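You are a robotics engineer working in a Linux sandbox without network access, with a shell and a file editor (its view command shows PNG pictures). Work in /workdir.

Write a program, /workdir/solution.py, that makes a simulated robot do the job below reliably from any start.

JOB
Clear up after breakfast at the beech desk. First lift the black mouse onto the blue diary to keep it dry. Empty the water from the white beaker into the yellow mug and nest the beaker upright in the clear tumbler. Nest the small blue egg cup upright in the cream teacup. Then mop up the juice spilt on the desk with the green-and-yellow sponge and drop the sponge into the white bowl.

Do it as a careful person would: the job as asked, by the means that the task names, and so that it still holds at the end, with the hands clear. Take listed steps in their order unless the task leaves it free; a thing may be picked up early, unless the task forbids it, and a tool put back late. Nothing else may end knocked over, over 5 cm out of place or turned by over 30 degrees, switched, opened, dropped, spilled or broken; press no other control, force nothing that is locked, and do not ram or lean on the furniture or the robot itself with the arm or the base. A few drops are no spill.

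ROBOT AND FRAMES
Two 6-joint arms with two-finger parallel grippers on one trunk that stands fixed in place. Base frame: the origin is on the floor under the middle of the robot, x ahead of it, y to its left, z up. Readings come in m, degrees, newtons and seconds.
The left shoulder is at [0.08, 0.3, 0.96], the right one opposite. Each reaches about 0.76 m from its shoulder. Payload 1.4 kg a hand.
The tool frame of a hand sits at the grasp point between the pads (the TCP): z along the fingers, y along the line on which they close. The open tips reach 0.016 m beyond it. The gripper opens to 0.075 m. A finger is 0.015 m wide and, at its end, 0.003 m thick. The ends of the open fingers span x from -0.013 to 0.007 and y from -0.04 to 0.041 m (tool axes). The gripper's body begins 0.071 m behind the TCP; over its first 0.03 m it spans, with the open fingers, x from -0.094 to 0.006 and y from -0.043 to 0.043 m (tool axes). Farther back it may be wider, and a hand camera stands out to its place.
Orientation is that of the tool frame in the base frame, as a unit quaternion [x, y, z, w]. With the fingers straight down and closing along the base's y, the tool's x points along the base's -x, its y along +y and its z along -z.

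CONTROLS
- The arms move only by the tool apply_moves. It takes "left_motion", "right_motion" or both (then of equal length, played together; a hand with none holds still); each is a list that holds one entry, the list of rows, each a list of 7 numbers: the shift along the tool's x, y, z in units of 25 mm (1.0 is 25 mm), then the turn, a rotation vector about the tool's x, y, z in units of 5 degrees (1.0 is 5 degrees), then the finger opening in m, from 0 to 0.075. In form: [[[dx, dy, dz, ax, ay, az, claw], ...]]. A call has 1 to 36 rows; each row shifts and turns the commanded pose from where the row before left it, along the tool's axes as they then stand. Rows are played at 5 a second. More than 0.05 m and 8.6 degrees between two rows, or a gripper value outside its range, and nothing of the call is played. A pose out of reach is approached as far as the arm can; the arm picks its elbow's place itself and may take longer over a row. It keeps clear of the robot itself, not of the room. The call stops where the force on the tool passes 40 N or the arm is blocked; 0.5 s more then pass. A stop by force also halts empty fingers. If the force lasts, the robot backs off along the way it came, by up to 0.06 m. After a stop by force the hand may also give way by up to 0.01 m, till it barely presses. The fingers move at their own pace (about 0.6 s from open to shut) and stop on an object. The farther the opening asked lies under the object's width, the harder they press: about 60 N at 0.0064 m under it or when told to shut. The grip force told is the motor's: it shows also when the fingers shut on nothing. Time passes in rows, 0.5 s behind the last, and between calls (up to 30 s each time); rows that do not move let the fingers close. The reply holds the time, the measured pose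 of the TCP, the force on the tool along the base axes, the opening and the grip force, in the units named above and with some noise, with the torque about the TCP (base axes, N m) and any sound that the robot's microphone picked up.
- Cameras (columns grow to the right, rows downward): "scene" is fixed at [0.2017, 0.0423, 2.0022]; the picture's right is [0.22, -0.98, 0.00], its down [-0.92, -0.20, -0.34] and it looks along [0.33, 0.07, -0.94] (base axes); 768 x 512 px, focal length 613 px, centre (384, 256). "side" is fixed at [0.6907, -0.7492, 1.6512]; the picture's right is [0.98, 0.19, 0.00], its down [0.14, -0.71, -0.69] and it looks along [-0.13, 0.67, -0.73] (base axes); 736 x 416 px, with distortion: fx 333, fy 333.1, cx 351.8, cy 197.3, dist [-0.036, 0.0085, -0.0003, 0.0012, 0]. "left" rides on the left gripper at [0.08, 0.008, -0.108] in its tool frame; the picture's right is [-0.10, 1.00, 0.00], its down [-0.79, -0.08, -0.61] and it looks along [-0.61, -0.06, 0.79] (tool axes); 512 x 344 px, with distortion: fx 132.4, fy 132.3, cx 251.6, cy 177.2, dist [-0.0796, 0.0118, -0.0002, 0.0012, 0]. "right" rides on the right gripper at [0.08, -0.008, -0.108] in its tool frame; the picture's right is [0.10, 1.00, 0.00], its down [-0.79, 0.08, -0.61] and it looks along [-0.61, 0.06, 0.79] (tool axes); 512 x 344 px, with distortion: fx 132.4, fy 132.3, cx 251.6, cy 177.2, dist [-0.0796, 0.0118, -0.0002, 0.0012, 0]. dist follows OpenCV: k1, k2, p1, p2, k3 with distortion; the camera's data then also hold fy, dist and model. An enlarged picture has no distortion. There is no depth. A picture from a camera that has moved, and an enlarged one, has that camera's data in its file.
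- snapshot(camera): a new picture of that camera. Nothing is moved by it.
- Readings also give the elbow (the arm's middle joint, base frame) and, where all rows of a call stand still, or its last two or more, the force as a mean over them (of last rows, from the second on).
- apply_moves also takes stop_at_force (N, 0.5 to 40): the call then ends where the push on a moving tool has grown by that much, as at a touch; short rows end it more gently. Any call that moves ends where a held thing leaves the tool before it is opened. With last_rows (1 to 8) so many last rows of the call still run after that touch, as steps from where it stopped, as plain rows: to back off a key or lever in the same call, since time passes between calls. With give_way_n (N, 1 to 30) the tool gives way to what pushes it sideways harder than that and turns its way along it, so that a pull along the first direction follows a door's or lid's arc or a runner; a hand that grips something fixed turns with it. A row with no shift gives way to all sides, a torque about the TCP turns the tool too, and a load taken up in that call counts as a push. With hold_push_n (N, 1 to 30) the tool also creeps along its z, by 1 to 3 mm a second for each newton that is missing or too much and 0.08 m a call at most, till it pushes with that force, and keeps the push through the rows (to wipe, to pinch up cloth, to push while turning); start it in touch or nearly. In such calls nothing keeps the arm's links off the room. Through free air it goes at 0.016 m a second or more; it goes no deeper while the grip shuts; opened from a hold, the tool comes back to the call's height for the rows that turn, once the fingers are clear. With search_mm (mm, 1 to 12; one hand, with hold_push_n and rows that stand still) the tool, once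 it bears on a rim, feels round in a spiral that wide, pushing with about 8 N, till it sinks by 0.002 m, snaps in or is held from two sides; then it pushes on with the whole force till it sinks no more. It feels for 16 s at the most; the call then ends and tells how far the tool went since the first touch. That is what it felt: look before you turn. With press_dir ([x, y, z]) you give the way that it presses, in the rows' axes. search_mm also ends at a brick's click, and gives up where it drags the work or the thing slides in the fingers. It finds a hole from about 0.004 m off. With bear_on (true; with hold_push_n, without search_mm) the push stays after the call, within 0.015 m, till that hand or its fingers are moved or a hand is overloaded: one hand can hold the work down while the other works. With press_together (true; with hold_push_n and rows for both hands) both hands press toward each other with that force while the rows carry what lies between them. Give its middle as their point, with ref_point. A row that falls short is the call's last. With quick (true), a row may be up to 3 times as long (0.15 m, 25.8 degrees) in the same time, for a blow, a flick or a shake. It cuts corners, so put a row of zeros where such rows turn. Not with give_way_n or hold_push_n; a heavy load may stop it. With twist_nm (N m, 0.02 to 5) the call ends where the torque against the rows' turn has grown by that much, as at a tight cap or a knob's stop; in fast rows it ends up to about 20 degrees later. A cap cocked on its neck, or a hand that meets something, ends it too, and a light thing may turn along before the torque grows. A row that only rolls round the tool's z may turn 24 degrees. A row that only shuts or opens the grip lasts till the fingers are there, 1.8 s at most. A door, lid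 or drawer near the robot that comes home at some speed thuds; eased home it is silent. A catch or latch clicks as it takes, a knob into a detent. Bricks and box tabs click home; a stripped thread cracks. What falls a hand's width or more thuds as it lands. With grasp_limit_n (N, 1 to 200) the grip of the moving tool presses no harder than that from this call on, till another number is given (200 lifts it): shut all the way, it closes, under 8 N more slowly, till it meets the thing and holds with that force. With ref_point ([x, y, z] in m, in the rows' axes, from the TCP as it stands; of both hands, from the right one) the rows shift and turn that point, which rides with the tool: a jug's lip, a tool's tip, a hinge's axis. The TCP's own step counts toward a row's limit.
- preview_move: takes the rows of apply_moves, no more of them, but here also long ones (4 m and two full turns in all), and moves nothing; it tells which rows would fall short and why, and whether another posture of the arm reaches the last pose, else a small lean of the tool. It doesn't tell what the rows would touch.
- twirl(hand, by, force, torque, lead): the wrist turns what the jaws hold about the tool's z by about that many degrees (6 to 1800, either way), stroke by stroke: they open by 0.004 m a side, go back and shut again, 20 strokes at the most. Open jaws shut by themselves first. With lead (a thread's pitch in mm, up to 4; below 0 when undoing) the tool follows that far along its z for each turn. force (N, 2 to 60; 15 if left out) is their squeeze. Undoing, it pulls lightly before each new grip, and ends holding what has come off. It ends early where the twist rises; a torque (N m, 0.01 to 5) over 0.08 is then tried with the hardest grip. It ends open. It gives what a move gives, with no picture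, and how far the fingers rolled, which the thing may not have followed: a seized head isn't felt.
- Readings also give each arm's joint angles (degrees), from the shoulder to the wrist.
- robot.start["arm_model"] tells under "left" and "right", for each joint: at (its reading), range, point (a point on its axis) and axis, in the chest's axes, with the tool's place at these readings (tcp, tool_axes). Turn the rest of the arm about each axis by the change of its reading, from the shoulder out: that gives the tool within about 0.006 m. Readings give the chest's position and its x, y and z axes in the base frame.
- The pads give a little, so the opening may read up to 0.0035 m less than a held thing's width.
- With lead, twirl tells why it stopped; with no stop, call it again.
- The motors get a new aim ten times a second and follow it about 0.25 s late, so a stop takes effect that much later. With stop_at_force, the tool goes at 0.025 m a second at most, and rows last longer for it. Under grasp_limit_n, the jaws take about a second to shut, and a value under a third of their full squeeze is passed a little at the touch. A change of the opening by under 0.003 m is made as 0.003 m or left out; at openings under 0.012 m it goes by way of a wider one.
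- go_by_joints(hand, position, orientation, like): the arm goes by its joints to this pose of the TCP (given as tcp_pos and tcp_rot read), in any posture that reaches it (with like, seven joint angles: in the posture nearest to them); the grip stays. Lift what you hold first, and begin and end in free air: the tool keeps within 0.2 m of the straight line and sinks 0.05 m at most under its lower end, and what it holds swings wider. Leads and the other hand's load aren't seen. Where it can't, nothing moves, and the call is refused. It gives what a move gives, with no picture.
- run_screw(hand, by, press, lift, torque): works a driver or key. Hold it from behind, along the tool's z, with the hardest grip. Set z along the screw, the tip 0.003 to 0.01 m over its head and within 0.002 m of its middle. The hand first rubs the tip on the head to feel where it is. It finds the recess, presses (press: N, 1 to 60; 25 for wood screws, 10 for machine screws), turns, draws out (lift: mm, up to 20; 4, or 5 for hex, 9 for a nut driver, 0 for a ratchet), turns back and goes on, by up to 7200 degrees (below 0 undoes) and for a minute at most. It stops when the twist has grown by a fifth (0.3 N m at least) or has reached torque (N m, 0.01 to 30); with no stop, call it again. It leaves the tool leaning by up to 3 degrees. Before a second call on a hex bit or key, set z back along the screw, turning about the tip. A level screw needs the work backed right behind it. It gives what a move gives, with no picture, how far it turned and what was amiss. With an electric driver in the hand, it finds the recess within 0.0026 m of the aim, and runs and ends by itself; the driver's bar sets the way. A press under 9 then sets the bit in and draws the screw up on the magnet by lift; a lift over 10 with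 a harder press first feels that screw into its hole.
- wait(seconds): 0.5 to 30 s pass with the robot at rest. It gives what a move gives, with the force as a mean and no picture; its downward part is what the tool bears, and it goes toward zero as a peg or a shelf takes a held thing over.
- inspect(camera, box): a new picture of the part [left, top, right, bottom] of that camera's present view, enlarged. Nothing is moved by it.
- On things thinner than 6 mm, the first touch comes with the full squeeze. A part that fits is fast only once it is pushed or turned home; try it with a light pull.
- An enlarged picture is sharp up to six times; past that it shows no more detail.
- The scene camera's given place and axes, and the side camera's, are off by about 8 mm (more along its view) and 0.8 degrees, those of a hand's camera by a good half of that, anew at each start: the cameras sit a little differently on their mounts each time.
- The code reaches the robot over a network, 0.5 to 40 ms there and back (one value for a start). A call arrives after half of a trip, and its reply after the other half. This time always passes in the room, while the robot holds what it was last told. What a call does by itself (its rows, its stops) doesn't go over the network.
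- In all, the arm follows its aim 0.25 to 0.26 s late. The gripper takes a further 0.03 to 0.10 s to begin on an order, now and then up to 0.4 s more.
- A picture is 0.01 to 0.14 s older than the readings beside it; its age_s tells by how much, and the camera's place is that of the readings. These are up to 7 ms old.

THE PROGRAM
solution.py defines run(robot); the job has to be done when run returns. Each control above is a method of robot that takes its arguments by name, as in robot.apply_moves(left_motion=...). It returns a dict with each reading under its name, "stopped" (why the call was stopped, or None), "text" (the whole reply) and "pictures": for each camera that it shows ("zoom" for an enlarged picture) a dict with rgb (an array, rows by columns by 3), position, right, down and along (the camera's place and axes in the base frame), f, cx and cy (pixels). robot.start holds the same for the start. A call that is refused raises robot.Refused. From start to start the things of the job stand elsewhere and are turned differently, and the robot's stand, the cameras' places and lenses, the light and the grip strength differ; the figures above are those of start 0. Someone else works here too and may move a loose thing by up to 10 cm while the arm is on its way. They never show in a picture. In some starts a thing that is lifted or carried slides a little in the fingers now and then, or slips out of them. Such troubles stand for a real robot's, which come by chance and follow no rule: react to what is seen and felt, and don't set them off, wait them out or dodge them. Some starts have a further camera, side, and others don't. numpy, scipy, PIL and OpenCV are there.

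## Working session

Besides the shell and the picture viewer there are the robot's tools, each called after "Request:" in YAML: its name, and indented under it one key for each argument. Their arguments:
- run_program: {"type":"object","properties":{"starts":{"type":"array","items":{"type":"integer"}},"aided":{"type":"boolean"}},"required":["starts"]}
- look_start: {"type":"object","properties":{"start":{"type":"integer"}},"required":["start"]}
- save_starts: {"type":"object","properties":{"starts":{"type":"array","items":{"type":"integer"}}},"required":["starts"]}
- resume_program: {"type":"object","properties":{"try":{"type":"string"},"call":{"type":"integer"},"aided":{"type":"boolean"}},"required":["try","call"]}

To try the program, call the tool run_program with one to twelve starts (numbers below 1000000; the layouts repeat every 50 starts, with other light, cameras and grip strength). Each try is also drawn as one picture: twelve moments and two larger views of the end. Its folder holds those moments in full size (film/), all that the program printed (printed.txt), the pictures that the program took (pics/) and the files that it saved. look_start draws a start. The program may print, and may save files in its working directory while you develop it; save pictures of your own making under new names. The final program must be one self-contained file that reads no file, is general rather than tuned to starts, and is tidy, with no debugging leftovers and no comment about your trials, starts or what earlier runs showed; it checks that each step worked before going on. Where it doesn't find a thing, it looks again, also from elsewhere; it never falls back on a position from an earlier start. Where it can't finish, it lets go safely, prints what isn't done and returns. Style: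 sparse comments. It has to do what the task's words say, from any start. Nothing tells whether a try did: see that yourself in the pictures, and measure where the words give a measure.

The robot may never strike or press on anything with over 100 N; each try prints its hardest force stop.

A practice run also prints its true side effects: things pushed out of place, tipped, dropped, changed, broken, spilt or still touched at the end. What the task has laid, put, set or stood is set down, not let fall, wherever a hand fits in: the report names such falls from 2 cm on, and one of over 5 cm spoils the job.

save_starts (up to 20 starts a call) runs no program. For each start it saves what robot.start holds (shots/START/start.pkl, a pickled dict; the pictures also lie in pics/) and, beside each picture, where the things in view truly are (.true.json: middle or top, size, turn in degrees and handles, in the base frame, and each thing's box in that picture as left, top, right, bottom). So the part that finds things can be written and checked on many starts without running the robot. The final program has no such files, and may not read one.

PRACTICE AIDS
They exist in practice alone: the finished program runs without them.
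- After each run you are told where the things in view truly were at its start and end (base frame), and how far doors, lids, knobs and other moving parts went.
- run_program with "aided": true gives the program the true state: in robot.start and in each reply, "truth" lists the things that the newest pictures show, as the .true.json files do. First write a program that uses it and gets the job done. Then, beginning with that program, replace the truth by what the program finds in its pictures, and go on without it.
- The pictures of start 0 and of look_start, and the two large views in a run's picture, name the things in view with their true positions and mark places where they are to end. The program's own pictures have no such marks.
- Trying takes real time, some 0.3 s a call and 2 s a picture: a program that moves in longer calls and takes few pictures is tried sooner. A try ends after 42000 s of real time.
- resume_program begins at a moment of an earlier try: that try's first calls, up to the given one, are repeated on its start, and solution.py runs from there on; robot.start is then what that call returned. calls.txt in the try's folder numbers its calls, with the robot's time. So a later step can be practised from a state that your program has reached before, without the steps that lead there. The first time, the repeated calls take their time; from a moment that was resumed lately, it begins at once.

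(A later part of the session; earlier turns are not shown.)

```bash
cd /workdir && cat src/d_arm.py src/e_survey.py
```

```text
# ---------------------------------------------------------------- the arm's geometry

DOWN = np.diag([-1.0, 1.0, -1.0])
OPEN = 0.075
NO = 1000.0


def tool(heading, pitch, bank=0.0):
    """Tool axes: fingers leaning by pitch toward heading, the closing line tilted by bank."""
    heading, pitch, bank = np.broadcast_arrays(heading, pitch, bank)
    return about(2, heading) @ about(0, bank) @ about(1, -pitch) @ DOWN


class Chain:
    """Closed-form kinematics. Joints: heading, shoulder, elbow, wrist pitch, wrist yaw, roll."""

    def __init__(self, start, hand):
        model = start["arm_model"][hand]
        point = np.array(model["point"]) + start["chest position"]
        axis = unit(model["axis"])
        R = Rotation.from_matrix(np.array(model["tool_axes"]).T).as_matrix()
        tcp = np.array(model["tcp"]) + start["chest position"]
        wrist = point[6] + axis[6] * ((point[5] - point[6]) @ axis[6])
        self.base = point[0] * [1, 1, 0]
        self.wrist = R.T @ (wrist - tcp)
        flat = about(2, -bearing(wrist - self.base))
        shoulder, elbow, hinge, wrist = ((np.array([point[1], point[3], point[4], wrist]) - self.base) @ flat.T)[:, ::2]
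        self.shoulder = shoulder
        self.upper, self.fore, self.neck = norm(elbow - shoulder), norm(hinge - elbow), norm(wrist - hinge)
        z = flat @ R[:, 2]
        now = np.cumsum(np.array(model["at"])[[1, 3, 4]])
        self.zero = now + [bearing(elbow - shoulder), bearing(hinge - elbow), bearing([-z[2], z[0]])]
        limits = np.array(model["range"], float)[[0, 1, 3, 4, 5, 6]]
        limits[0] = -80, 80
        limits[4] -= limits[4].mean()
        self.low, self.high = limits.T

    def forward(self, q):
        """TCP, tool axes, and the joints' places and axes."""
        q = np.asarray(q, float)
        angle = np.radians(self.zero - np.cumsum(q[..., 1:4], -1))[..., None]
        out = level(q[..., 0])
        side = np.cross(UP, out)
        shoulder = self.base + out * self.shoulder[0] + UP * self.shoulder[1]
        elbow = shoulder + self.upper * (out * np.cos(angle[..., 0, :]) + UP * np.sin(angle[..., 0, :]))
        hinge = elbow + self.fore * (out * np.cos(angle[..., 1, :]) + UP * np.sin(angle[..., 1, :]))
        neck = out * np.sin(angle[..., 2, :]) - UP * np.cos(angle[..., 2, :])
        wrist = hinge + self.neck * neck
        R = (about(2, q[..., 0]) @ about(1, -np.degrees(angle[..., 2, 0])) @ about(0, q[..., 4])
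             @ DOWN @ about(2, q[..., 5]))
        places = np.stack([self.base + 0 * out, shoulder, elbow, hinge, wrist, wrist], -2)
        axes = np.stack([UP + 0 * out, side, side, side, np.cross(neck, side), R[..., 2]], -2)
        return wrist - R @ self.wrist, R, places, axes

    def inverse(self, p, R):
        """Joints for a pose, and how many degrees they keep from their ends (below zero: out of reach)."""
        wrist = p + R @ self.wrist - self.base
        heading = np.degrees(np.arctan2(wrist[..., 1], wrist[..., 0]))
        local = about(2, -heading) @ R
        pitch = np.arctan2(local[..., 0, 2], -local[..., 2, 2])
        yaw = np.degrees(np.arcsin(np.clip(local[..., 1, 2], -1, 1)))
        roll = np.degrees(np.arctan2(local[..., 1, 0], local[..., 1, 1]))
        x = norm(wrist[..., :2]) - self.neck * np.sin(pitch) - self.shoulder[0]
        z = wrist[..., 2] + self.neck * np.cos(pitch) - self.shoulder[1]
        span = np.hypot(x, z)
        bend = np.arccos(np.clip((span ** 2 - self.upper ** 2 - self.fore ** 2) / (2 * self.upper * self.fore), -1, 1))
        upper = np.arctan2(z, x) + np.arctan2(self.fore * np.sin(bend), self.upper + self.fore * np.cos(bend))
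        sums = self.zero - np.degrees(np.stack([upper, upper - bend, pitch], -1))
        q = np.concatenate([heading[..., None], np.diff(sums, axis=-1, prepend=0), yaw[..., None], roll[..., None]], -1)
        spare = np.minimum(q - self.low, self.high - q).min(-1)
        return q, np.minimum(spare, (self.upper + self.fore - 0.004 - span) * 500)


@functools.lru_cache(64)
def hand_points(width, camera_side):
    """Balls (x, y, z, radius) that fill the hand, in tool axes, and how many of them are the fingers'."""
    fingers, rest = [], []
    for side in (-1, 1):
        for z, far, thick in ((0.0145, -0.008, 0.003), (0.008, -0.015, 0.004), (0.0, -0.022, 0.005),
                              (-0.01, -0.029, 0.008), (-0.022, -0.038, 0.012), (-0.034, -0.05, 0.018),
                              (-0.046, -0.066, 0.024)):
            r = thick / 2
            fingers += [[x, side * (width / 2 + r), z, r] for x in np.linspace(0.006 - r, far + r, 3 if z > -0.03 else 4)]
        rest += [[x, side * (width / 2 + y), -0.062, 0.01] for x in np.linspace(-0.085, -0.003, 6) for y in (0.008, 0.022)]
    rest += [[x, y, -0.086, 0.015] for x in np.linspace(-0.08, -0.008, 4) for y in (-0.029, 0, 0.029)]
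    rest += [[-0.044, 0, z, 0.031] for z in (-0.115, -0.14)] + [[-0.044, 0, -0.175, 0.042], [-0.083, 0, -0.113, 0.022]]
    rest += [[x, camera_side * 0.008 * (x + 0.044) / 0.13, -0.12, 0.008] for x in np.linspace(-0.005, 0.07, 6)]
    rest += [[0.087, camera_side * 0.009, -0.118, 0.018]]
    return np.array(fingers + rest), len(fingers)


def hand_blocks(width):
    """Convex blocks that cover what the hand hides from its own camera."""
    blocks = [np.array([[x, y, z] for x in (-0.094, 0.008) for y in (-0.07, 0.07) for z in (-0.056, -0.1)])]
    for side in (-1, 1):
        levels = ((0.017, -0.011, 0.004), (0.0, -0.025, 0.007), (-0.06, -0.09, 0.032))
        blocks.append(np.array([[x, side * (width / 2 + y), z] for z, far, thick in levels
                                for x in (far, 0.007) for y in (-0.001, thick)]))
    return blocks


def tool_view(picture, p, R):
    """A hand camera's picture with the camera's place in tool axes."""
    view = View(picture)
    view.p, view.R = R.T @ (view.p - p), R.T @ view.R
    return view


def mount_error(view, width):
    """Where the hand camera sits against its given place, from the fingertips in its picture."""
    fingers = [Thing("finger" + sign, [0, float(sign + "0.5") * width, 0]) for sign in "-+"]
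    given = view.p.copy()
    spread = np.diag(np.r_[[0.004] * 3, [0.004] * 3] ** 2)
    start = search(view, fingers, spread, np.zeros(3))
    share, _ = fit(view, fingers, {}, spread, np.zeros(3), start=start)
    return view.p - given, min(share.get(f.name, (0, 0))[0] for f in fingers)


# ---------------------------------------------------------------- the desk from above

AREA = np.array([[0.9, 0.84, DESK], [0.36, -0.84, DESK]])
NAMES = ("diary", "bowl", "teacup", "mug", "tumbler", "beaker", "egg cup", "mouse", "sponge")
CUPS = NAMES[1:7]
CLUTTER_HEIGHT = 0.04
FAR = 0.85


def plan_view(whole, tiles, lift=0.0, pixel=0.001):
    """The overhead camera's pictures joined into one that looks straight down."""
    place = np.array(whole["position"]) + UP * lift
    f = (place[2] - DESK) / pixel
    size = np.round((AREA[0] - AREA[1])[1::-1] / pixel).astype(int)
    centre = (AREA[0] - place)[1::-1] / pixel
    to_rays = np.array([[0, -1, centre[1]], [-1, 0, centre[0]], [0, 0, -f]])
    joined = None
    for picture in [whole, *tiles]:
        lens = np.array([[picture["f"], 0, picture["cx"] - 0.5], [0, picture["f"], picture["cy"] - 0.5], [0, 0, 1]])
        warp = lens @ np.array([picture[k] for k in ("right", "down", "along")]) @ to_rays
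        rgb, flags = picture["rgb"].astype(np.float32), cv2.INTER_LINEAR | cv2.WARP_INVERSE_MAP
        inside = np.pad(np.ones_like(rgb[3:-3, 3:-3, 0]), 3)
        weight = cv2.warpPerspective(cv2.blur(inside, (5, 5)), warp, tuple(size), flags=flags)[..., None]
        rgb = cv2.warpPerspective(rgb, warp, tuple(size), flags=flags)
        if joined is None:
            joined, unseen = rgb, weight[..., 0] < 0.5
        elif weight.sum() > 100:
            gain = (joined * weight).sum((0, 1)) / (rgb * weight).sum((0, 1))
            joined += (rgb * gain - joined) * weight
    view = View(dict(rgb=np.clip(joined, 0, 255), f=f, cx=centre[0] + 0.5, cy=centre[1] + 0.5, position=place,
                     right=[0, -1, 0], down=[-1, 0, 0], along=[0, 0, -1]))
    view.hidden[unseen] = 1
    return view


def peaks(score, count, apart):
    score, found = score.copy(), []
    for _ in range(count):
        _, value, _, at = cv2.minMaxLoc(score)
        found.append((value, at))
        cv2.circle(score, at, apart, -1, -1)
    return found


class Finder:
    """Looks for things in a plan view."""

    STEP = 2

    def __init__(self, view):
        self.view = view
        small = self.shrink(view.rgb)
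        dx, dy = (cv2.Sobel(small, -1, *order) / 4 / (0.5 * norm(small)[..., None] + 40) for order in ((1, 0), (0, 1)))
        strength = (dx * dx + dy * dy).sum(-1) + 0.07 ** 2
        self.edges = (dx * dx - dy * dy).sum(-1) / strength, 2 * (dx * dy).sum(-1) / strength
        self.like = {name: self.shrink(like * (1 - view.hidden)) for name, like in view.like.items()}

    def shrink(self, image):
        return cv2.resize(image, None, fx=1 / self.STEP, fy=1 / self.STEP, interpolation=cv2.INTER_AREA)

    def grid(self, z, extent):
        pixel = self.STEP * (self.view.p[2] - z) / self.view.f
        n = int(extent / pixel) + 1
        down, right = np.mgrid[-n:n + 1, -n:n + 1].astype(np.float32) * pixel
        return -down, -right

    def mean(self, image, kernel):
        return cv2.filter2D(image, -1, kernel.astype(np.float32) / kernel.sum(), borderType=cv2.BORDER_CONSTANT)

    def place(self, at, z, foot):
        return self.view.on_plane((np.array(at) + 0.5) * self.STEP - 0.5, z) * [1, 1, 0] + UP * foot

    def cups(self, name, foot):
        cup = Thing(name, UP * foot)
        x, y = self.grid(cup.top[2], cup.radius + 0.02)
        r = np.hypot(x, y) + 1e-6
        ring = np.exp(-0.5 * ((r - cup.radius + 0.001) / 0.0015) ** 2)
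        kernels = (y * y - x * x) / r ** 2, 2 * x * y / r ** 2
        score = sum(cv2.filter2D(e, -1, (ring * k / ring.sum()).astype(np.float32)) for e, k in zip(self.edges, kernels))
        if name != "tumbler":
            score *= ramp(self.mean(self.like["white"], r < cup.radius - 0.003), 0.0, 0.4)
        if name in ("mug", "egg cup"):
            score *= ramp(self.mean(self.like[HUE[name]], r < cup.radius + 0.015), -0.01, 0.05)
        return [(value, Thing(name, self.place(at, cup.top[2], foot))) for value, at in peaks(score, 5, 12) if value > 0.12]

    def blocks(self, name, foot):
        half = PIECES[name][0].max(0)
        z = foot + half[2] * (0.5 if name == "mouse" else 1)
        x, y = self.grid(z, norm(half[:2]) + 0.01)
        scores, yaws = [], np.arange(0, 180, 7.5 if name == "diary" else 15)
        for yaw in yaws:
            c, s, _ = level(yaw)
            a, b = np.abs(c * x + s * y), np.abs(c * y - s * x)
            inner, outer = ((np.hypot if name == "mouse" else np.maximum)(a / (half[0] + m), b / (half[1] + m)) < 1
                            for m in (0, 0.009))
            kernel = inner / inner.sum() - (outer & ~inner) / (outer & ~inner).sum()
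            scores.append(cv2.filter2D(self.like[HUE[name]], -1, kernel.astype(np.float32)))
        best = np.argmax(scores, 0)
        return [(value, Thing(name, self.place(at, z, foot), about(2, yaws[best[at[::-1]]])))
                for value, at in peaks(np.max(scores, 0), 3, 25) if value > 0.2]

    def tries(self, name, foot=DESK):
        return (self.cups if name in CUPS else self.blocks)(name, foot)

    def confirm(self, thing, others=()):
        """Fits the thing to the picture and tells how well it lies there."""
        yaw = 0 if thing.name in CUPS else 0.2
        fit(self.view, [thing, *others], {thing.name: [0.01, 0.01, 0, 0, 0, yaw]}, reaches=(9, 6, 4, 3), only=thing.name)
        share, size = agreement(self.view, [thing, *others], thing.name).get(thing.name, (0, 0))
        return share * min(1, size / 20)

    def find(self, name, others, foot=DESK):
        """The likeliest place of a thing that stands apart from the others."""
        found = [(self.confirm(thing, others) + 0.3 * value, thing) for value, thing in self.tries(name, foot)
                 if all(gap(other, thing.p + UP * 0.01) > 0.012 for other in others)]
        score, thing = max(found, key=lambda pair: pair[0], default=(0, None))
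        return thing if score > 0.62 else None

    def guest(self, name, host):
        """The thing as it stands on or in its host, if it does."""
        for value, thing in self.tries(name, host.p[2] + FLOOR[host.name]):
            x, y, _ = np.abs((thing.p - host.p) @ host.R)
            inside = x < 0.08 and y < 0.035 if host.name == "diary" else np.hypot(x, y) < host.radius - 0.6 * thing.radius
            if inside and value > 0.3:
                return thing
        return None

    def handle(self, cup, things):
        angles = np.arange(0, 360, 4.0)
        points = cup.p + level(angles)[:, None] * (cup.radius + np.linspace(0.008, 0.022, 5))[:, None]
        bodies = self.covered([thing.moved(handle=False) for thing in things], 2)
        like = self.view.like[HUE[cup.name]] * (1 - bodies) + 0.25 * bodies
        score = sum(sample(like, self.view.project(points + UP * cup.height * part)).mean(1) for part in (0.4, 0.6, 0.8))
        beside = np.maximum(np.roll(score, 6), np.roll(score, -6))
        return float(angles[np.argmax(score + np.roll(score, 1) + np.roll(score, -1) - 2 * beside)])

    def covered(self, things, margin):
        mask = np.zeros_like(self.view.hidden)
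        for thing in things:
            for piece in thing.pieces() + thing.handle_piece():
                paint(self.view, mask, piece)
        return cv2.dilate(mask, disc(margin))

    def height_error(self, things):
        """By how much the camera is higher than given, from the sizes of the things."""
        rows = []
        for name, (P, g, offset, plain) in measure(self.view, things, 4).items():
            if name in ("diary", "bowl", "teacup", "mug", "beaker"):
                lever = np.sum(g * (P - P.mean(0)) * [1, 1, 0], 1)
                shifts = np.c_[g[:, :2]] * np.sqrt(plain)[:, None]
                both = np.c_[lever, offset] * np.sqrt(plain)[:, None]
                rows.append(both - shifts @ np.linalg.lstsq(shifts, both, rcond=None)[0])
        lever, offset = np.concatenate(rows + [[[100.0, 0.0]]]).T
        return -float(lever @ offset / (lever @ lever)) * (self.view.p[2] - DESK)

    def front_edge(self):
        """A point of the desk's front edge, and the level direction from it onto the desk."""
        x, heading = (grid.ravel() for grid in np.meshgrid(np.arange(AREA[1, 0], 0.62, 0.001), np.arange(-10, 10, 0.25)))
        middle, inward = np.c_[x, 0 * x, DESK + 0 * x], level(heading)
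        points = middle[:, None] + np.cross(UP, inward)[:, None] * np.linspace(-0.55, 0.6, 24)[:, None]
        step = self.view.like["wood"] * np.log(self.view.rgb[..., 1] + 20)
        inside, beyond = (sample(step, self.view.project(points + inward[:, None] * d)) for d in (0.002, -0.002))
        k = np.argmax((inside - beyond).mean(1))
        return middle[k], inward[k]

    def on_desk(self, edge, margin):
        down, right = np.indices(self.view.hidden.shape)
        return (self.view.on_plane(np.dstack([right, down]), DESK) - edge[0]) @ edge[1] > margin

    def clutter(self, things, edge):
        """Distance from whatever else stands on the desk."""
        other = (self.view.like["wood"] < 0.3) & (self.covered(things, 9) < 0.5) & self.on_desk(edge, 0.03)
        other = cv2.morphologyEx((other & (self.view.hidden < 0.5)).astype(np.uint8), cv2.MORPH_OPEN, disc(5))
        return cv2.distanceTransform(1 - other, cv2.DIST_L2, 5) * (self.view.p[2] - DESK) / self.view.f

    def wet(self, things, edge):
        """Points of the desk under juice: deeper in colour than the wood round them, within a grey line."""
        bare = (self.view.like["wood"] > 0.3) & (self.covered(things, 3) < 0.5) & self.on_desk(edge, 0.004)
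        depth = cv2.GaussianBlur(np.log((self.view.rgb[..., 0] + 4) / (self.view.rgb[..., 2] + 4)), (0, 0), 1.0)
        inner = cv2.erode(bare.astype(np.uint8), disc(4)).astype(np.float32)
        weight = inner
        for _ in range(2):
            usual = cv2.blur(depth * weight, (121, 121)) / (cv2.blur(weight, (121, 121)) + 1e-6)
            weight = inner * (depth < usual + 0.02)
        line = cv2.morphologyEx(depth, cv2.MORPH_BLACKHAT, disc(4))
        deep = bare & (cv2.GaussianBlur(depth, (0, 0), 1.0) > usual + 0.03) & (line < 0.05)
        count, labels = cv2.connectedComponents(cv2.morphologyEx(deep.astype(np.uint8), cv2.MORPH_OPEN, disc(2)))
        near_line = cv2.dilate(line * inner, disc(8)) > 0.05
        border = (labels > 0) & (cv2.erode((labels > 0).astype(np.uint8), disc(1)) == 0)
        length = np.bincount(labels[border], minlength=count)
        lined = np.bincount(labels[border & near_line], minlength=count)
        patches = []
        for k in np.flatnonzero((lined > 0.5 * length) & (length > 25)):
            down, right = np.nonzero(cv2.dilate((labels == k).astype(np.uint8), disc(6))[::3, ::3])
            patches.append(self.view.on_plane(3 * np.c_[right, down], DESK))
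        return patches


class Scene:
    """What stands where."""

    def __init__(self):
        self.things = {}
        self.hosts = {}
        self.view = self.edge = self.clutter = None

    def without(self, name):
        rest = copy.copy(self)
        rest.things = {other: thing for other, thing in self.things.items() if other != name}
        return rest

    def adding(self, thing):
        more = copy.copy(self)
        more.things = {**self.things, thing.name: thing}
        return more

    def clutter_gap(self, points):
        flat = points.reshape(-1, 3) * [1, 1, 0] + UP * DESK
        right, down = np.clip(np.round(self.view.project(flat)), 0, self.view.size - 1).astype(int).T
        return outside(self.clutter[down, right].reshape(points.shape[:-1]) - 0.001, points[..., 2] - DESK - CLUTTER_HEIGHT)

    def gaps(self, points, skip=(), hollow=()):
        """How far the points are from everything but the desk top."""
        least = np.minimum(self.clutter_gap(points), FAR - points[..., 0])
        for name, thing in self.things.items():
            if name not in skip:
                near = norm(points - thing.p) < thing.radius + thing.height + 0.06
                if near.any():
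                    least[near] = np.minimum(least[near], gap(thing, points[near], name in hollow))
        return least

    def desk_gaps(self, points):
        return outside(points[..., 2] - DESK, (self.edge[0] - points) @ self.edge[1])
```

```bash
cd /workdir && cat src/f_hand.py src/g_plan.py
```

```text
# ---------------------------------------------------------------- moving a hand

PLAY = np.array([0.25, 0.8, 0.9, 0.8, 0.3, 0.4]) * 0.7
WIDE_BOX, FINGER_BOX = [60, 0, 450, 262], [165, 130, 345, 250]


class Offsets:
    """Kalman filter of how far the hands truly lie from their readings, in the overhead picture's frame.

    The state holds that frame's own shift, turn and stretch, and for each arm the joints' offsets,
    their sag, the tool's offset and a rest that holds only near the last look.
    """

    FRAME = [0.015, 0.015, 0.001, 0.012, 0.003, 0.003, 0.002]
    JOINTS = [0.5, 1.4, 1.6, 2.0, 1.2, 1.4]
    SAG = [1.5, 1.5, 0.4]
    TOOL = [0.0015] * 3 + [0.006] * 3
    REST = [0.002] * 3 + [0.01] * 3

    def __init__(self):
        spreads = np.array(self.FRAME + 2 * (self.JOINTS + self.SAG + self.TOOL + self.REST))
        self.mean, self.cov = 0 * spreads, np.diag(spreads ** 2)
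        self.last = {}

    def block(self, hand):
        first = 7 if hand.name == "left" else 28
        return np.r_[:7, first:first + 21]

    def features(self, hand, q):
        p, R, places, axes = hand.chain.forward(q)
        joints = np.radians(np.concatenate([np.cross(axes, p[..., None, :] - places), axes], -1)).swapaxes(-1, -2)
        H = np.zeros(joints.shape[:-1] + (28,))
        x, y = p[..., 0] - 0.6, p[..., 1]
        H[..., :3, :3] = np.eye(3)
        H[..., 0, 3], H[..., 1, 3], H[..., 5, 3] = -y, x, 1
        H[..., 0, 4], H[..., 1, 5], H[..., 0, 6], H[..., 1, 6] = x, y, y, x
        H[..., 7:13] = joints
        load = np.stack([norm((places[..., 4, :] - hand.chain.base)[..., :2]) - 0.45] * 2 + [norm(R[..., :2, 2]) - 0.6], -1)
        H[..., 13:16] = joints[..., 1:4] * load[..., None, :]
        H[..., :3, 16:19] = H[..., 3:, 19:22] = R
        H[..., 22:] = np.eye(6)
        return H

    def at(self, hand, q):
        return self.features(hand, q) @ self.mean[self.block(hand)]

    def fade(self, hand, q):
        """Forgets the rest as the arm goes elsewhere. Returns the covariance of the offset there."""
        block = self.block(hand)
        keep, rest = 0.8 * np.exp(-norm(q - self.last.get(hand.name, q)) / 25), block[-6:]
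        self.last[hand.name] = q
        self.mean[rest] *= keep
        self.cov[rest] *= keep
        self.cov[:, rest] *= keep
        self.cov[rest, rest] += (1 - keep ** 2) * np.square(self.REST)
        H = self.features(hand, q)
        return H @ self.cov[np.ix_(block, block)] @ H.T

    def learn(self, hand, q, change, left):
        block, H = self.block(hand), self.features(hand, q)
        before = H @ self.cov[np.ix_(block, block)] @ H.T
        gain = self.cov[:, block] @ H.T @ np.linalg.inv(before)
        self.mean += gain @ change
        self.cov += gain @ (left - before) @ gain.T


def between(a, b, t):
    """Poses on the straight way from a to b."""
    t = np.asarray(t)[..., None]
    return a[0] + t * (b[0] - a[0]), a[1] @ turn(t * turn_of(a[1].T @ b[1]))


def way_length(a, b):
    """Length of the way between two poses, a turn counted by the arc of the hand's edge."""
    return float(max(norm(b[0] - a[0]), 0.3 * norm(turn_of(a[1].T @ b[1]))))


def surface_points(name):
    if name in PROFILES:
        profile = [point for part in PROFILES[name] for point in part]
        radii, heights = np.array(sorted(profile, key=lambda point: point[1])).T
        z = np.linspace(0, heights.max(), 7)
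        return lathe(zip(np.interp(z, heights, radii), z), 12)
    piece = PIECES[name][0]
    return piece[np.linspace(0, len(piece) - 1, 67).astype(int)]


class Hand:
    """One arm. Its poses are true ones, as far as the looks have shown, not the motors' readings."""

    def __init__(self, robot, name, offsets):
        self.robot, self.name, self.offsets = robot, name, offsets
        self.side = 1 if name == "left" else -1
        self.chain = Chain(robot.start, name)
        self.reading = robot.start
        self.opening = min(self.width, OPEN)
        self.lag = np.zeros(6)
        self.mount = None
        self.held = None

    @property
    def width(self):
        return float(self.reading[self.name + "_width"])

    @property
    def read(self):
        return np.array(self.reading[self.name + "_tcp_pos"]), Rotation.from_quat(self.reading[self.name + "_tcp_rot"]).as_matrix()

    @property
    def q(self):
        return self.chain.inverse(*self.read)[0]

    @property
    def pose(self):
        (p, R), offset = self.read, self.offsets.at(self, self.q)
        return p + offset[:3], turn(offset[3:]) @ R

    def carried(self, pose=None):
        p, R = pose or self.pose
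        return self.held.moved(p + R @ self.held.p, R @ self.held.R)

    def carried_at(self, pose):
        thing = self.carried(pose)
        return thing.p, thing.R

    def outward(self, p):
        return bearing(p - self.chain.base)

    def joints(self, p, R):
        """Joints that bring the hand to true poses, and the degrees they have to spare."""
        shape = np.broadcast_shapes(p.shape[:-1], R.shape[:-2])
        p, R = np.broadcast_to(p, shape + (3,)).reshape(-1, 3), np.broadcast_to(R, shape + (3, 3)).reshape(-1, 3, 3).copy()
        q, spare = self.chain.inverse(p, R)
        near = spare > -12
        for _ in range(2 if near.any() else 0):
            offset = self.offsets.at(self, q[near])
            q[near], spare[near] = self.chain.inverse(p[near] - offset[:, :3], turn(-offset[:, 3:]) @ R[near])
        return q.reshape(shape + (6,)), spare.reshape(shape)

    def room(self, scene, p, R, width, held=None, touch=(), hollow=()):
        """For each pose, how far the fingers, the rest of the hand and its load keep from everything.

        The fingers may touch what is named in touch.
        """
        balls, fingers = hand_points(width, self.side)
        points = p[:, None] + balls[:, :3] @ R.swapaxes(1, 2)
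        ends = np.minimum(scene.gaps(points[:, :fingers], touch, hollow), 2 * scene.desk_gaps(points[:, :fingers]))
        body = np.minimum(scene.gaps(points[:, fingers:], (), hollow), scene.desk_gaps(points[:, fingers:]))
        rooms = [(ends - balls[:fingers, 3]).min(1), (body - balls[fingers:, 3]).min(1), np.ones(len(p))]
        if held:
            load = p[:, None] + (surface_points(held.name) @ held.R.T + held.p) @ R.swapaxes(1, 2)
            rooms[2] = np.minimum(scene.gaps(load, touch, hollow), scene.desk_gaps(load)).min(1)
        return np.array(rooms)

    def strain(self, scene, p, R, width, held=None, touch=(), hollow=(), wanted=(0.012, 0.025, 0.012)):
        """The cost of poses: it grows as room or reach gets scarce, and is huge where there is none."""
        shape = np.broadcast_shapes(p.shape[:-1], R.shape[:-2])
        p, R = np.broadcast_to(p, shape + (3,)).reshape(-1, 3), np.broadcast_to(R, shape + (3, 3)).reshape(-1, 3, 3)
        spare = self.joints(p, R)[1]
        cost = np.where(spare < 0, NO * (1 - spare), 4 * ramp(spare, 7, 0) ** 2)
        ok = spare >= 0
        if ok.any():
            rooms = self.room(scene, p[ok], R[ok], width, held, touch, hollow)
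            lack = np.maximum(1 - rooms / np.array(wanted)[:, None], 0)
            cost[ok] += np.sum(np.where(lack > 1, NO * lack, 8 * lack ** 3), 0)
        return cost.reshape(shape)

    def play(self, rows, **options):
        for first in range(0, len(rows), 36):
            self.reading = self.robot.apply_moves(**{self.name + "_motion": [rows[first:first + 36]]}, **options)
            if self.reading["stopped"]:
                self.lag[:] = 0
                raise Trouble("the %s hand was stopped: %s" % (self.name, self.reading["stopped"]))

    def rows_through(self, joints):
        """Rows through these joint readings, with the joints' play taken up ahead."""
        before, lag, aims = self.q, self.lag, [self.q + self.lag]
        for q in joints:
            lag = np.clip(np.clip(lag, -PLAY, PLAY) + 8 * (q - before), -PLAY, PLAY)
            aims.append(q + lag)
            before = q
        places, axes = self.chain.forward(np.array(aims))[:2]
        rows = []
        for a, b in zip(zip(places, axes), zip(places[1:], axes[1:])):
            rotation = turn_of(a[1].T @ b[1])
            count = int(max(norm(b[0] - a[0]) / 0.049, np.degrees(norm(rotation)) / 8.5)) + 1
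            for R in between(a, b, np.arange(count) / count)[1]:
                rows.append([*((b[0] - a[0]) @ R / 0.025 / count), *(np.degrees(rotation) / 5 / count), self.opening])
        return np.array(rows).tolist(), aims[-1]

    def way(self, poses, speed):
        """Joint readings, one for each row, along the poses; it starts and ends gently."""
        poses = [self.pose, *poses]
        along = np.cumsum([0] + [way_length(a, b) + 1e-6 for a, b in zip(poses, poses[1:])])
        cruise, ease = along[-1] / speed / 0.2, min(3, along[-1] / speed / 0.2)
        count = int(np.ceil(cruise + ease))
        pace = np.minimum(np.minimum(np.arange(1, count + 1), np.arange(count, 0, -1)), ease + 1)
        at = np.cumsum(pace) / pace.sum() * along[-1]
        legs = np.clip(np.searchsorted(along, at) - 1, 0, len(poses) - 2)
        steps = [between(poses[k], poses[k + 1], (s - along[k]) / (along[k + 1] - along[k])) for k, s in zip(legs, at)]
        q = self.joints(np.array([s[0] for s in steps]), np.array([s[1] for s in steps]))[0]
        return np.clip(q, self.chain.low, self.chain.high)

    def move(self, *poses, speed=0.15, pressing=False):
        rows, aim = self.rows_through(self.way(poses, speed))
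        self.play(rows)
        self.lag = aim - self.q if pressing else np.clip(aim - self.q, -PLAY, PLAY)

    def settle(self, pose, within=0.002, speed=0.08):
        """Goes to a pose and corrects what the soft joints leave. Returns the distance left."""
        for _ in range(4):
            p, R = self.pose
            if norm(pose[0] - p) < within and norm(turn_of(R.T @ pose[1])) < 0.02:
                break
            self.move(pose, speed=speed)
        return norm(pose[0] - self.pose[0])

    def rise(self, height, speed=0.1):
        p, R = self.pose
        self.move((p + UP * height, R), speed=speed)

    def grip(self, opening, rows=1, **options):
        self.opening = float(np.clip(opening, 0, OPEN))
        self.play([[0.0] * 6 + [self.opening]] * rows, **options)

    def route(self, scene, start, goal, width, held=None, margin=0.02):
        """The cheapest of several ways over the things between two poses, and its cost."""
        best = None
        for height in (0, *(DESK + np.arange(0.08, 0.27, 0.02))):
            for back in (0, 0.04, 0.09):
                if 0 < height < min(start[0][2], goal[0][2]):
                    continue
                corners = [(p + UP * max(height - p[2], 0) - back * level(self.outward(p)), R) for p, R in (start, goal)]
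                poses = [start, *corners, goal]
                lengths = [way_length(a, b) for a, b in zip(poses, poses[1:])]
                cost = 8 * sum(lengths)
                if best and cost > best[1]:
                    continue
                legs = [between(a, b, (np.arange(n) + 0.5) / n) for a, b, n in
                        zip(poses, poses[1:], (int(length / 0.02) + 1 for length in lengths)) if way_length(a, b) > 1e-4]
                if legs:
                    p, R = (np.concatenate(part) for part in zip(*legs))
                    cost += 0.4 * self.strain(scene, p, R, width, held, wanted=(margin, margin + 0.01, margin)).sum()
                if not best or cost < best[1]:
                    best = poses[1:], cost
        return best

    def free_route(self, scene, goal, must=False):
        poses, cost = self.route(scene, self.pose, goal, self.width, self.held)
        if cost > NO and not must:
            raise Trouble("no free way for the %s hand" % self.name)
        return poses

    def travel(self, scene, goal, speed, must=False):
        self.move(*self.free_route(scene, goal, must), speed=speed)


# ---------------------------------------------------------------- planning

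TIP_HEIGHT = {"mouse": 0.008, "beaker": 0.07, "egg cup": 0.037, "sponge": 0.01}
GRIP_FORCE = {"mouse": 30, "beaker": 30, "egg cup": 20, "sponge": 12}
GRIP_WIDTH = {"mouse": 0.064, "beaker": 0.063, "egg cup": 0.048, "sponge": 0.05}
FLOOR = {"diary": 0.02, "tumbler": 0.012, "teacup": 0.007, "bowl": 0.008}
HOVER = 0.055
TILTS = np.array([0, 15, 30, 45, 60, 75, 90, 106.0])
LIP_SHORT = np.array([0.05, 0.03, 0.019, 0.014, 0.013, 0.012, 0.011, 0.01])
LIP_HIGH = np.array([0.035, 0.05, 0.046, 0.034, 0.025, 0.02, 0.018, 0.018])


def grid(*axes):
    return [a.ravel() for a in np.meshgrid(*axes, indexing="ij")]


def tip_drop(R, width=OPEN):
    """How far the fingers reach below the TCP."""
    balls, fingers = hand_points(width, 1)
    return np.max(balls[:fingers, 3] - R[..., 2, :] @ balls[:fingers, :3].T, -1)


def in_hand(thing, p, R):
    axes = about(2, bearing(np.cross(R[:, 1], UP))) if thing.name in CUPS else thing.R
    return thing.moved(R.T @ (thing.p - p), R.T @ axes)


def hand_pose(held, p, R):
    """The tool's poses that put the held thing at these poses."""
    axes = R @ held.R.T
    return p - axes @ held.p, axes


def grips(hand, scene, thing):
    """Ways to take a thing from above, the easiest of each lean: cost, place of the TCP, tool axes."""
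    if thing.name in CUPS:
        pitch, bank, heading = grid(np.arange(5, 76, 5.0), [0.0], hand.outward(thing.p) + np.arange(-84, 85, 7))
        cost = 0.5 * ((heading - hand.outward(thing.p)) / 60) ** 2
    else:
        slack = (-12, -6, 0, 6, 12) if thing.name == "sponge" else (-5, 0, 5)
        pitch, bank, flip, skew = grid(np.arange(-20, 66, 5.0), np.arange(-15, 16, 5.0), [0, 180], slack)
        heading = thing.yaw + flip + skew
        cost = 4 * (bank / 15) ** 2 + (skew / slack[0]) ** 2
    R = tool(heading, pitch, bank)
    p = thing.p + UP * (tip_drop(R) + TIP_HEIGHT[thing.name] - 0.003 * ramp(np.abs(bank), 0, 10))[:, None]
    cost += ((pitch - (55 if thing.name == "beaker" else 30)) / 20) ** 2
    for lift, weight in ((HOVER, 0.5), (0, 1), (HOVER / 2, 0.5)):
        ok = cost < NO
        cost[ok] += weight * hand.strain(scene, p[ok] + UP * lift, R[ok], OPEN, touch=[thing.name])
    best = {}
    for k in np.argsort(cost):
        if cost[k] < NO / 2:
            best.setdefault((pitch[k], bank[k]), (float(cost[k]), p[k], R[k]))
    return list(best.values())


def placing(hand, scene, held, host, near=None):
    """The easiest way to stand the held thing on or in its host: cost, and the tool's poses over it and there."""
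    spot = host.p + UP * FLOOR[host.name]
    shifts = [0.0]
    if host.name == "diary":
        shifts = np.arange(-0.02, 0.051, 0.01)
    yaw, short, shift = grid(np.arange(0, 360, 6.0), np.arange(0, 0.0161, 0.002) if host.name in CUPS else [0.0], shifts)
    along = host.R[:, 0] * np.sign(host.R[:, 0] @ scene.edge[1])
    spots = spot + along * shift[:, None]
    p, R = hand_pose(held, spots + UP * short[:, None], about(2, yaw))
    lift = host.top[2] + 0.02 - spot[2] - short
    cost = 6 * (short / 0.015) ** 2 + ((shift - 0.015 * (host.name == "diary")) / 0.04) ** 2
    cost += 0.5 * (wrap(np.degrees(np.arctan2(-R[:, 0, 1], R[:, 1, 1])) - hand.outward(spot)) / 60) ** 2
    if host.name == "diary":
        cost += 6 * np.sin(np.radians(yaw - host.yaw)) ** 2
    if near is not None:
        cost += 20 * norm(R[:, :, 1] - near[:, 1])
    width = GRIP_WIDTH[held.name]
    cost += 0.5 * hand.strain(scene, p + UP * lift[:, None], R, width, held)
    ok = cost < NO / 2
    if ok.any():
        cost[ok] += hand.strain(scene, p[ok], R[ok], min(width + 0.006, OPEN), hollow=[host.name], wanted=(0.004, 0.02, 1))
    k = np.argmin(cost)
    return float(cost[k]), (p[k] + UP * lift[k], R[k]), (p[k], R[k]), float(short[k])


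def pour_poses(held, mug, toward, lip, extra):
    """The tool's poses as the beaker tips toward a heading over a point of its rim, which stays by the mug."""
    toward, lip = np.asarray(toward)[..., None], np.asarray(lip)[..., None]
    R = about(2, toward) @ about(1, TILTS) @ about(2, -lip)
    spot = mug.top - level(toward) * LIP_SHORT[:, None] + UP * (LIP_HIGH + extra)[..., None]
    rim = level(lip) * held.radius + UP * held.height
    return hand_pose(held, spot - (R @ rim[..., None])[..., 0], R)


def pouring(hand, scene, held, mug):
    """The easiest way to empty the held beaker into the mug: cost, and the arguments for pour_poses."""
    toward, lip = grid(np.arange(0, 360, 10.0), LIPS)
    ok = hand.joints(*pour_poses(held, mug, toward, lip, 0))[1].min(1) > 0
    if not ok.any():
        return NO, None
    toward, lip, extras = toward[ok], lip[ok], np.array([0, 0.008, 0.016, 0.026, 0.04, 0.06])
    costs = np.array([hand.strain(scene, *pour_poses(held, mug, toward, lip, extra), GRIP_WIDTH["beaker"], held,
                                  wanted=(0.012, 0.018, 0.008)) + (extra / np.where(TILTS > 20, 0.025, 0.06)) ** 2
                      for extra in extras])
    total = costs.min(0).mean(1) + costs.min(0).max(1) + 3 * ((np.abs(lip) - 70) / 40) ** 2
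    k = np.argmin(total)
    return float(total[k]), (toward[k], lip[k], extras[costs[:, k].argmin(0)])


LIPS = np.r_[-120:-29:10, 30:121:10]


def best_grip(hand, scene, thing, later):
    """The grip that is easiest together with what comes later: cost, place of the TCP, tool axes."""
    best = NO / 2, None, None
    others = scene.without(thing.name)
    for cost, p, R in grips(hand, scene, thing):
        if cost < best[0]:
            cost += later(hand, others, in_hand(thing, p, R))
            best = min(best, (cost, p, R), key=lambda grip: grip[0])
    return best


def free_spots(scene, thing, spots, yaws):
    """How far the thing would keep from the others and from the desk's edge at these places."""
    points = spots[:, None] + surface_points(thing.name) @ about(2, yaws).swapaxes(1, 2)
    return np.minimum(scene.gaps(points, [thing.name]).min(1), (spots - scene.edge[0]) @ scene.edge[1] - 0.035)


def nudging(hand, scene, thing, later, to_beat):
    """A way to turn and draw a thing, pressed with the fingertips, to where it is easier to take.

    Returns the cost, the opening and the tool's poses.
    """
    others, outward = scene.without(thing.name), hand.outward(thing.p)
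    crosswise = wrap(outward - thing.yaw, 180)
    twist, near, aside = grid(np.arange(-75, 76, 15.0), [0, 0.02, 0.04, 0.07], [-0.03, 0, 0.03])
    shift = level(outward + 90) * aside[:, None] - level(outward) * near[:, None]
    steps = np.linspace(0, 1, 5)
    room = np.array([free_spots(scene, thing, thing.p + shift * t, thing.yaw + twist * t) for t in steps])
    tight = np.minimum(room[0], 0.012)
    cost = (twist / 60) ** 2 + norm(shift) / 0.05 + 8 * np.maximum(1 - room[1:].min(0) / 0.025, 0) ** 2
    cost[room[1:].min(0) < tight - 0.002] = NO
    guess = cost + (wrap(crosswise - twist, 180) / 30) ** 2 + norm((thing.p + shift - hand.chain.base)[:, :2]) / 0.02

    opening = PRESS_OPENING[thing.name]
    pitch, skew = grid(np.arange(10, 71, 5.0), np.arange(-180, 180, 7.5))
    R = tool(thing.yaw + skew, pitch)
    toe = 0.015 * R[:, :, 2] + 0.003 * R[:, :, 0]
    across = np.abs(np.cos(np.radians(skew)))
    top = thing.height - (0.004 if thing.name == "mouse" else 0)
    p = thing.p - toe * [1, 1, 0] + UP * (top + tip_drop(R))[:, None]
    start = 2 * hand.strain(scene, p + UP * 0.03, R, opening, touch=[thing.name]) + 6 * across ** 2 + ((pitch - 30) / 30) ** 2
    start[across > (0.75 if thing.name == "sponge" else 0.65)] = NO
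    p, R, start = p[start < NO], R[start < NO], start[start < NO]

    best = to_beat, opening, None
    for k in np.argsort(guess)[:24] if len(p) else ():
        if cost[k] >= best[0]:
            continue
        turns = about(2, twist[k] * steps)
        places = thing.p + shift[k] * steps[:, None] + np.einsum("sij,nj->nsi", turns, p - thing.p)
        axes = turns @ R[:, None]
        drag = start + hand.strain(others, places - UP * 0.004, axes, opening).max(1)
        i = np.argmin(drag)
        if cost[k] + drag[i] < best[0]:
            there = thing.moved(thing.p + shift[k], turns[-1] @ thing.R)
            total = cost[k] + drag[i] + best_grip(hand, others.adding(there), there, later)[0]
            if total < best[0]:
                best = total, opening, list(zip(places[i], axes[i]))
    return best


PRESS_OPENING = {"mouse": 0.06, "sponge": 0.055}
```

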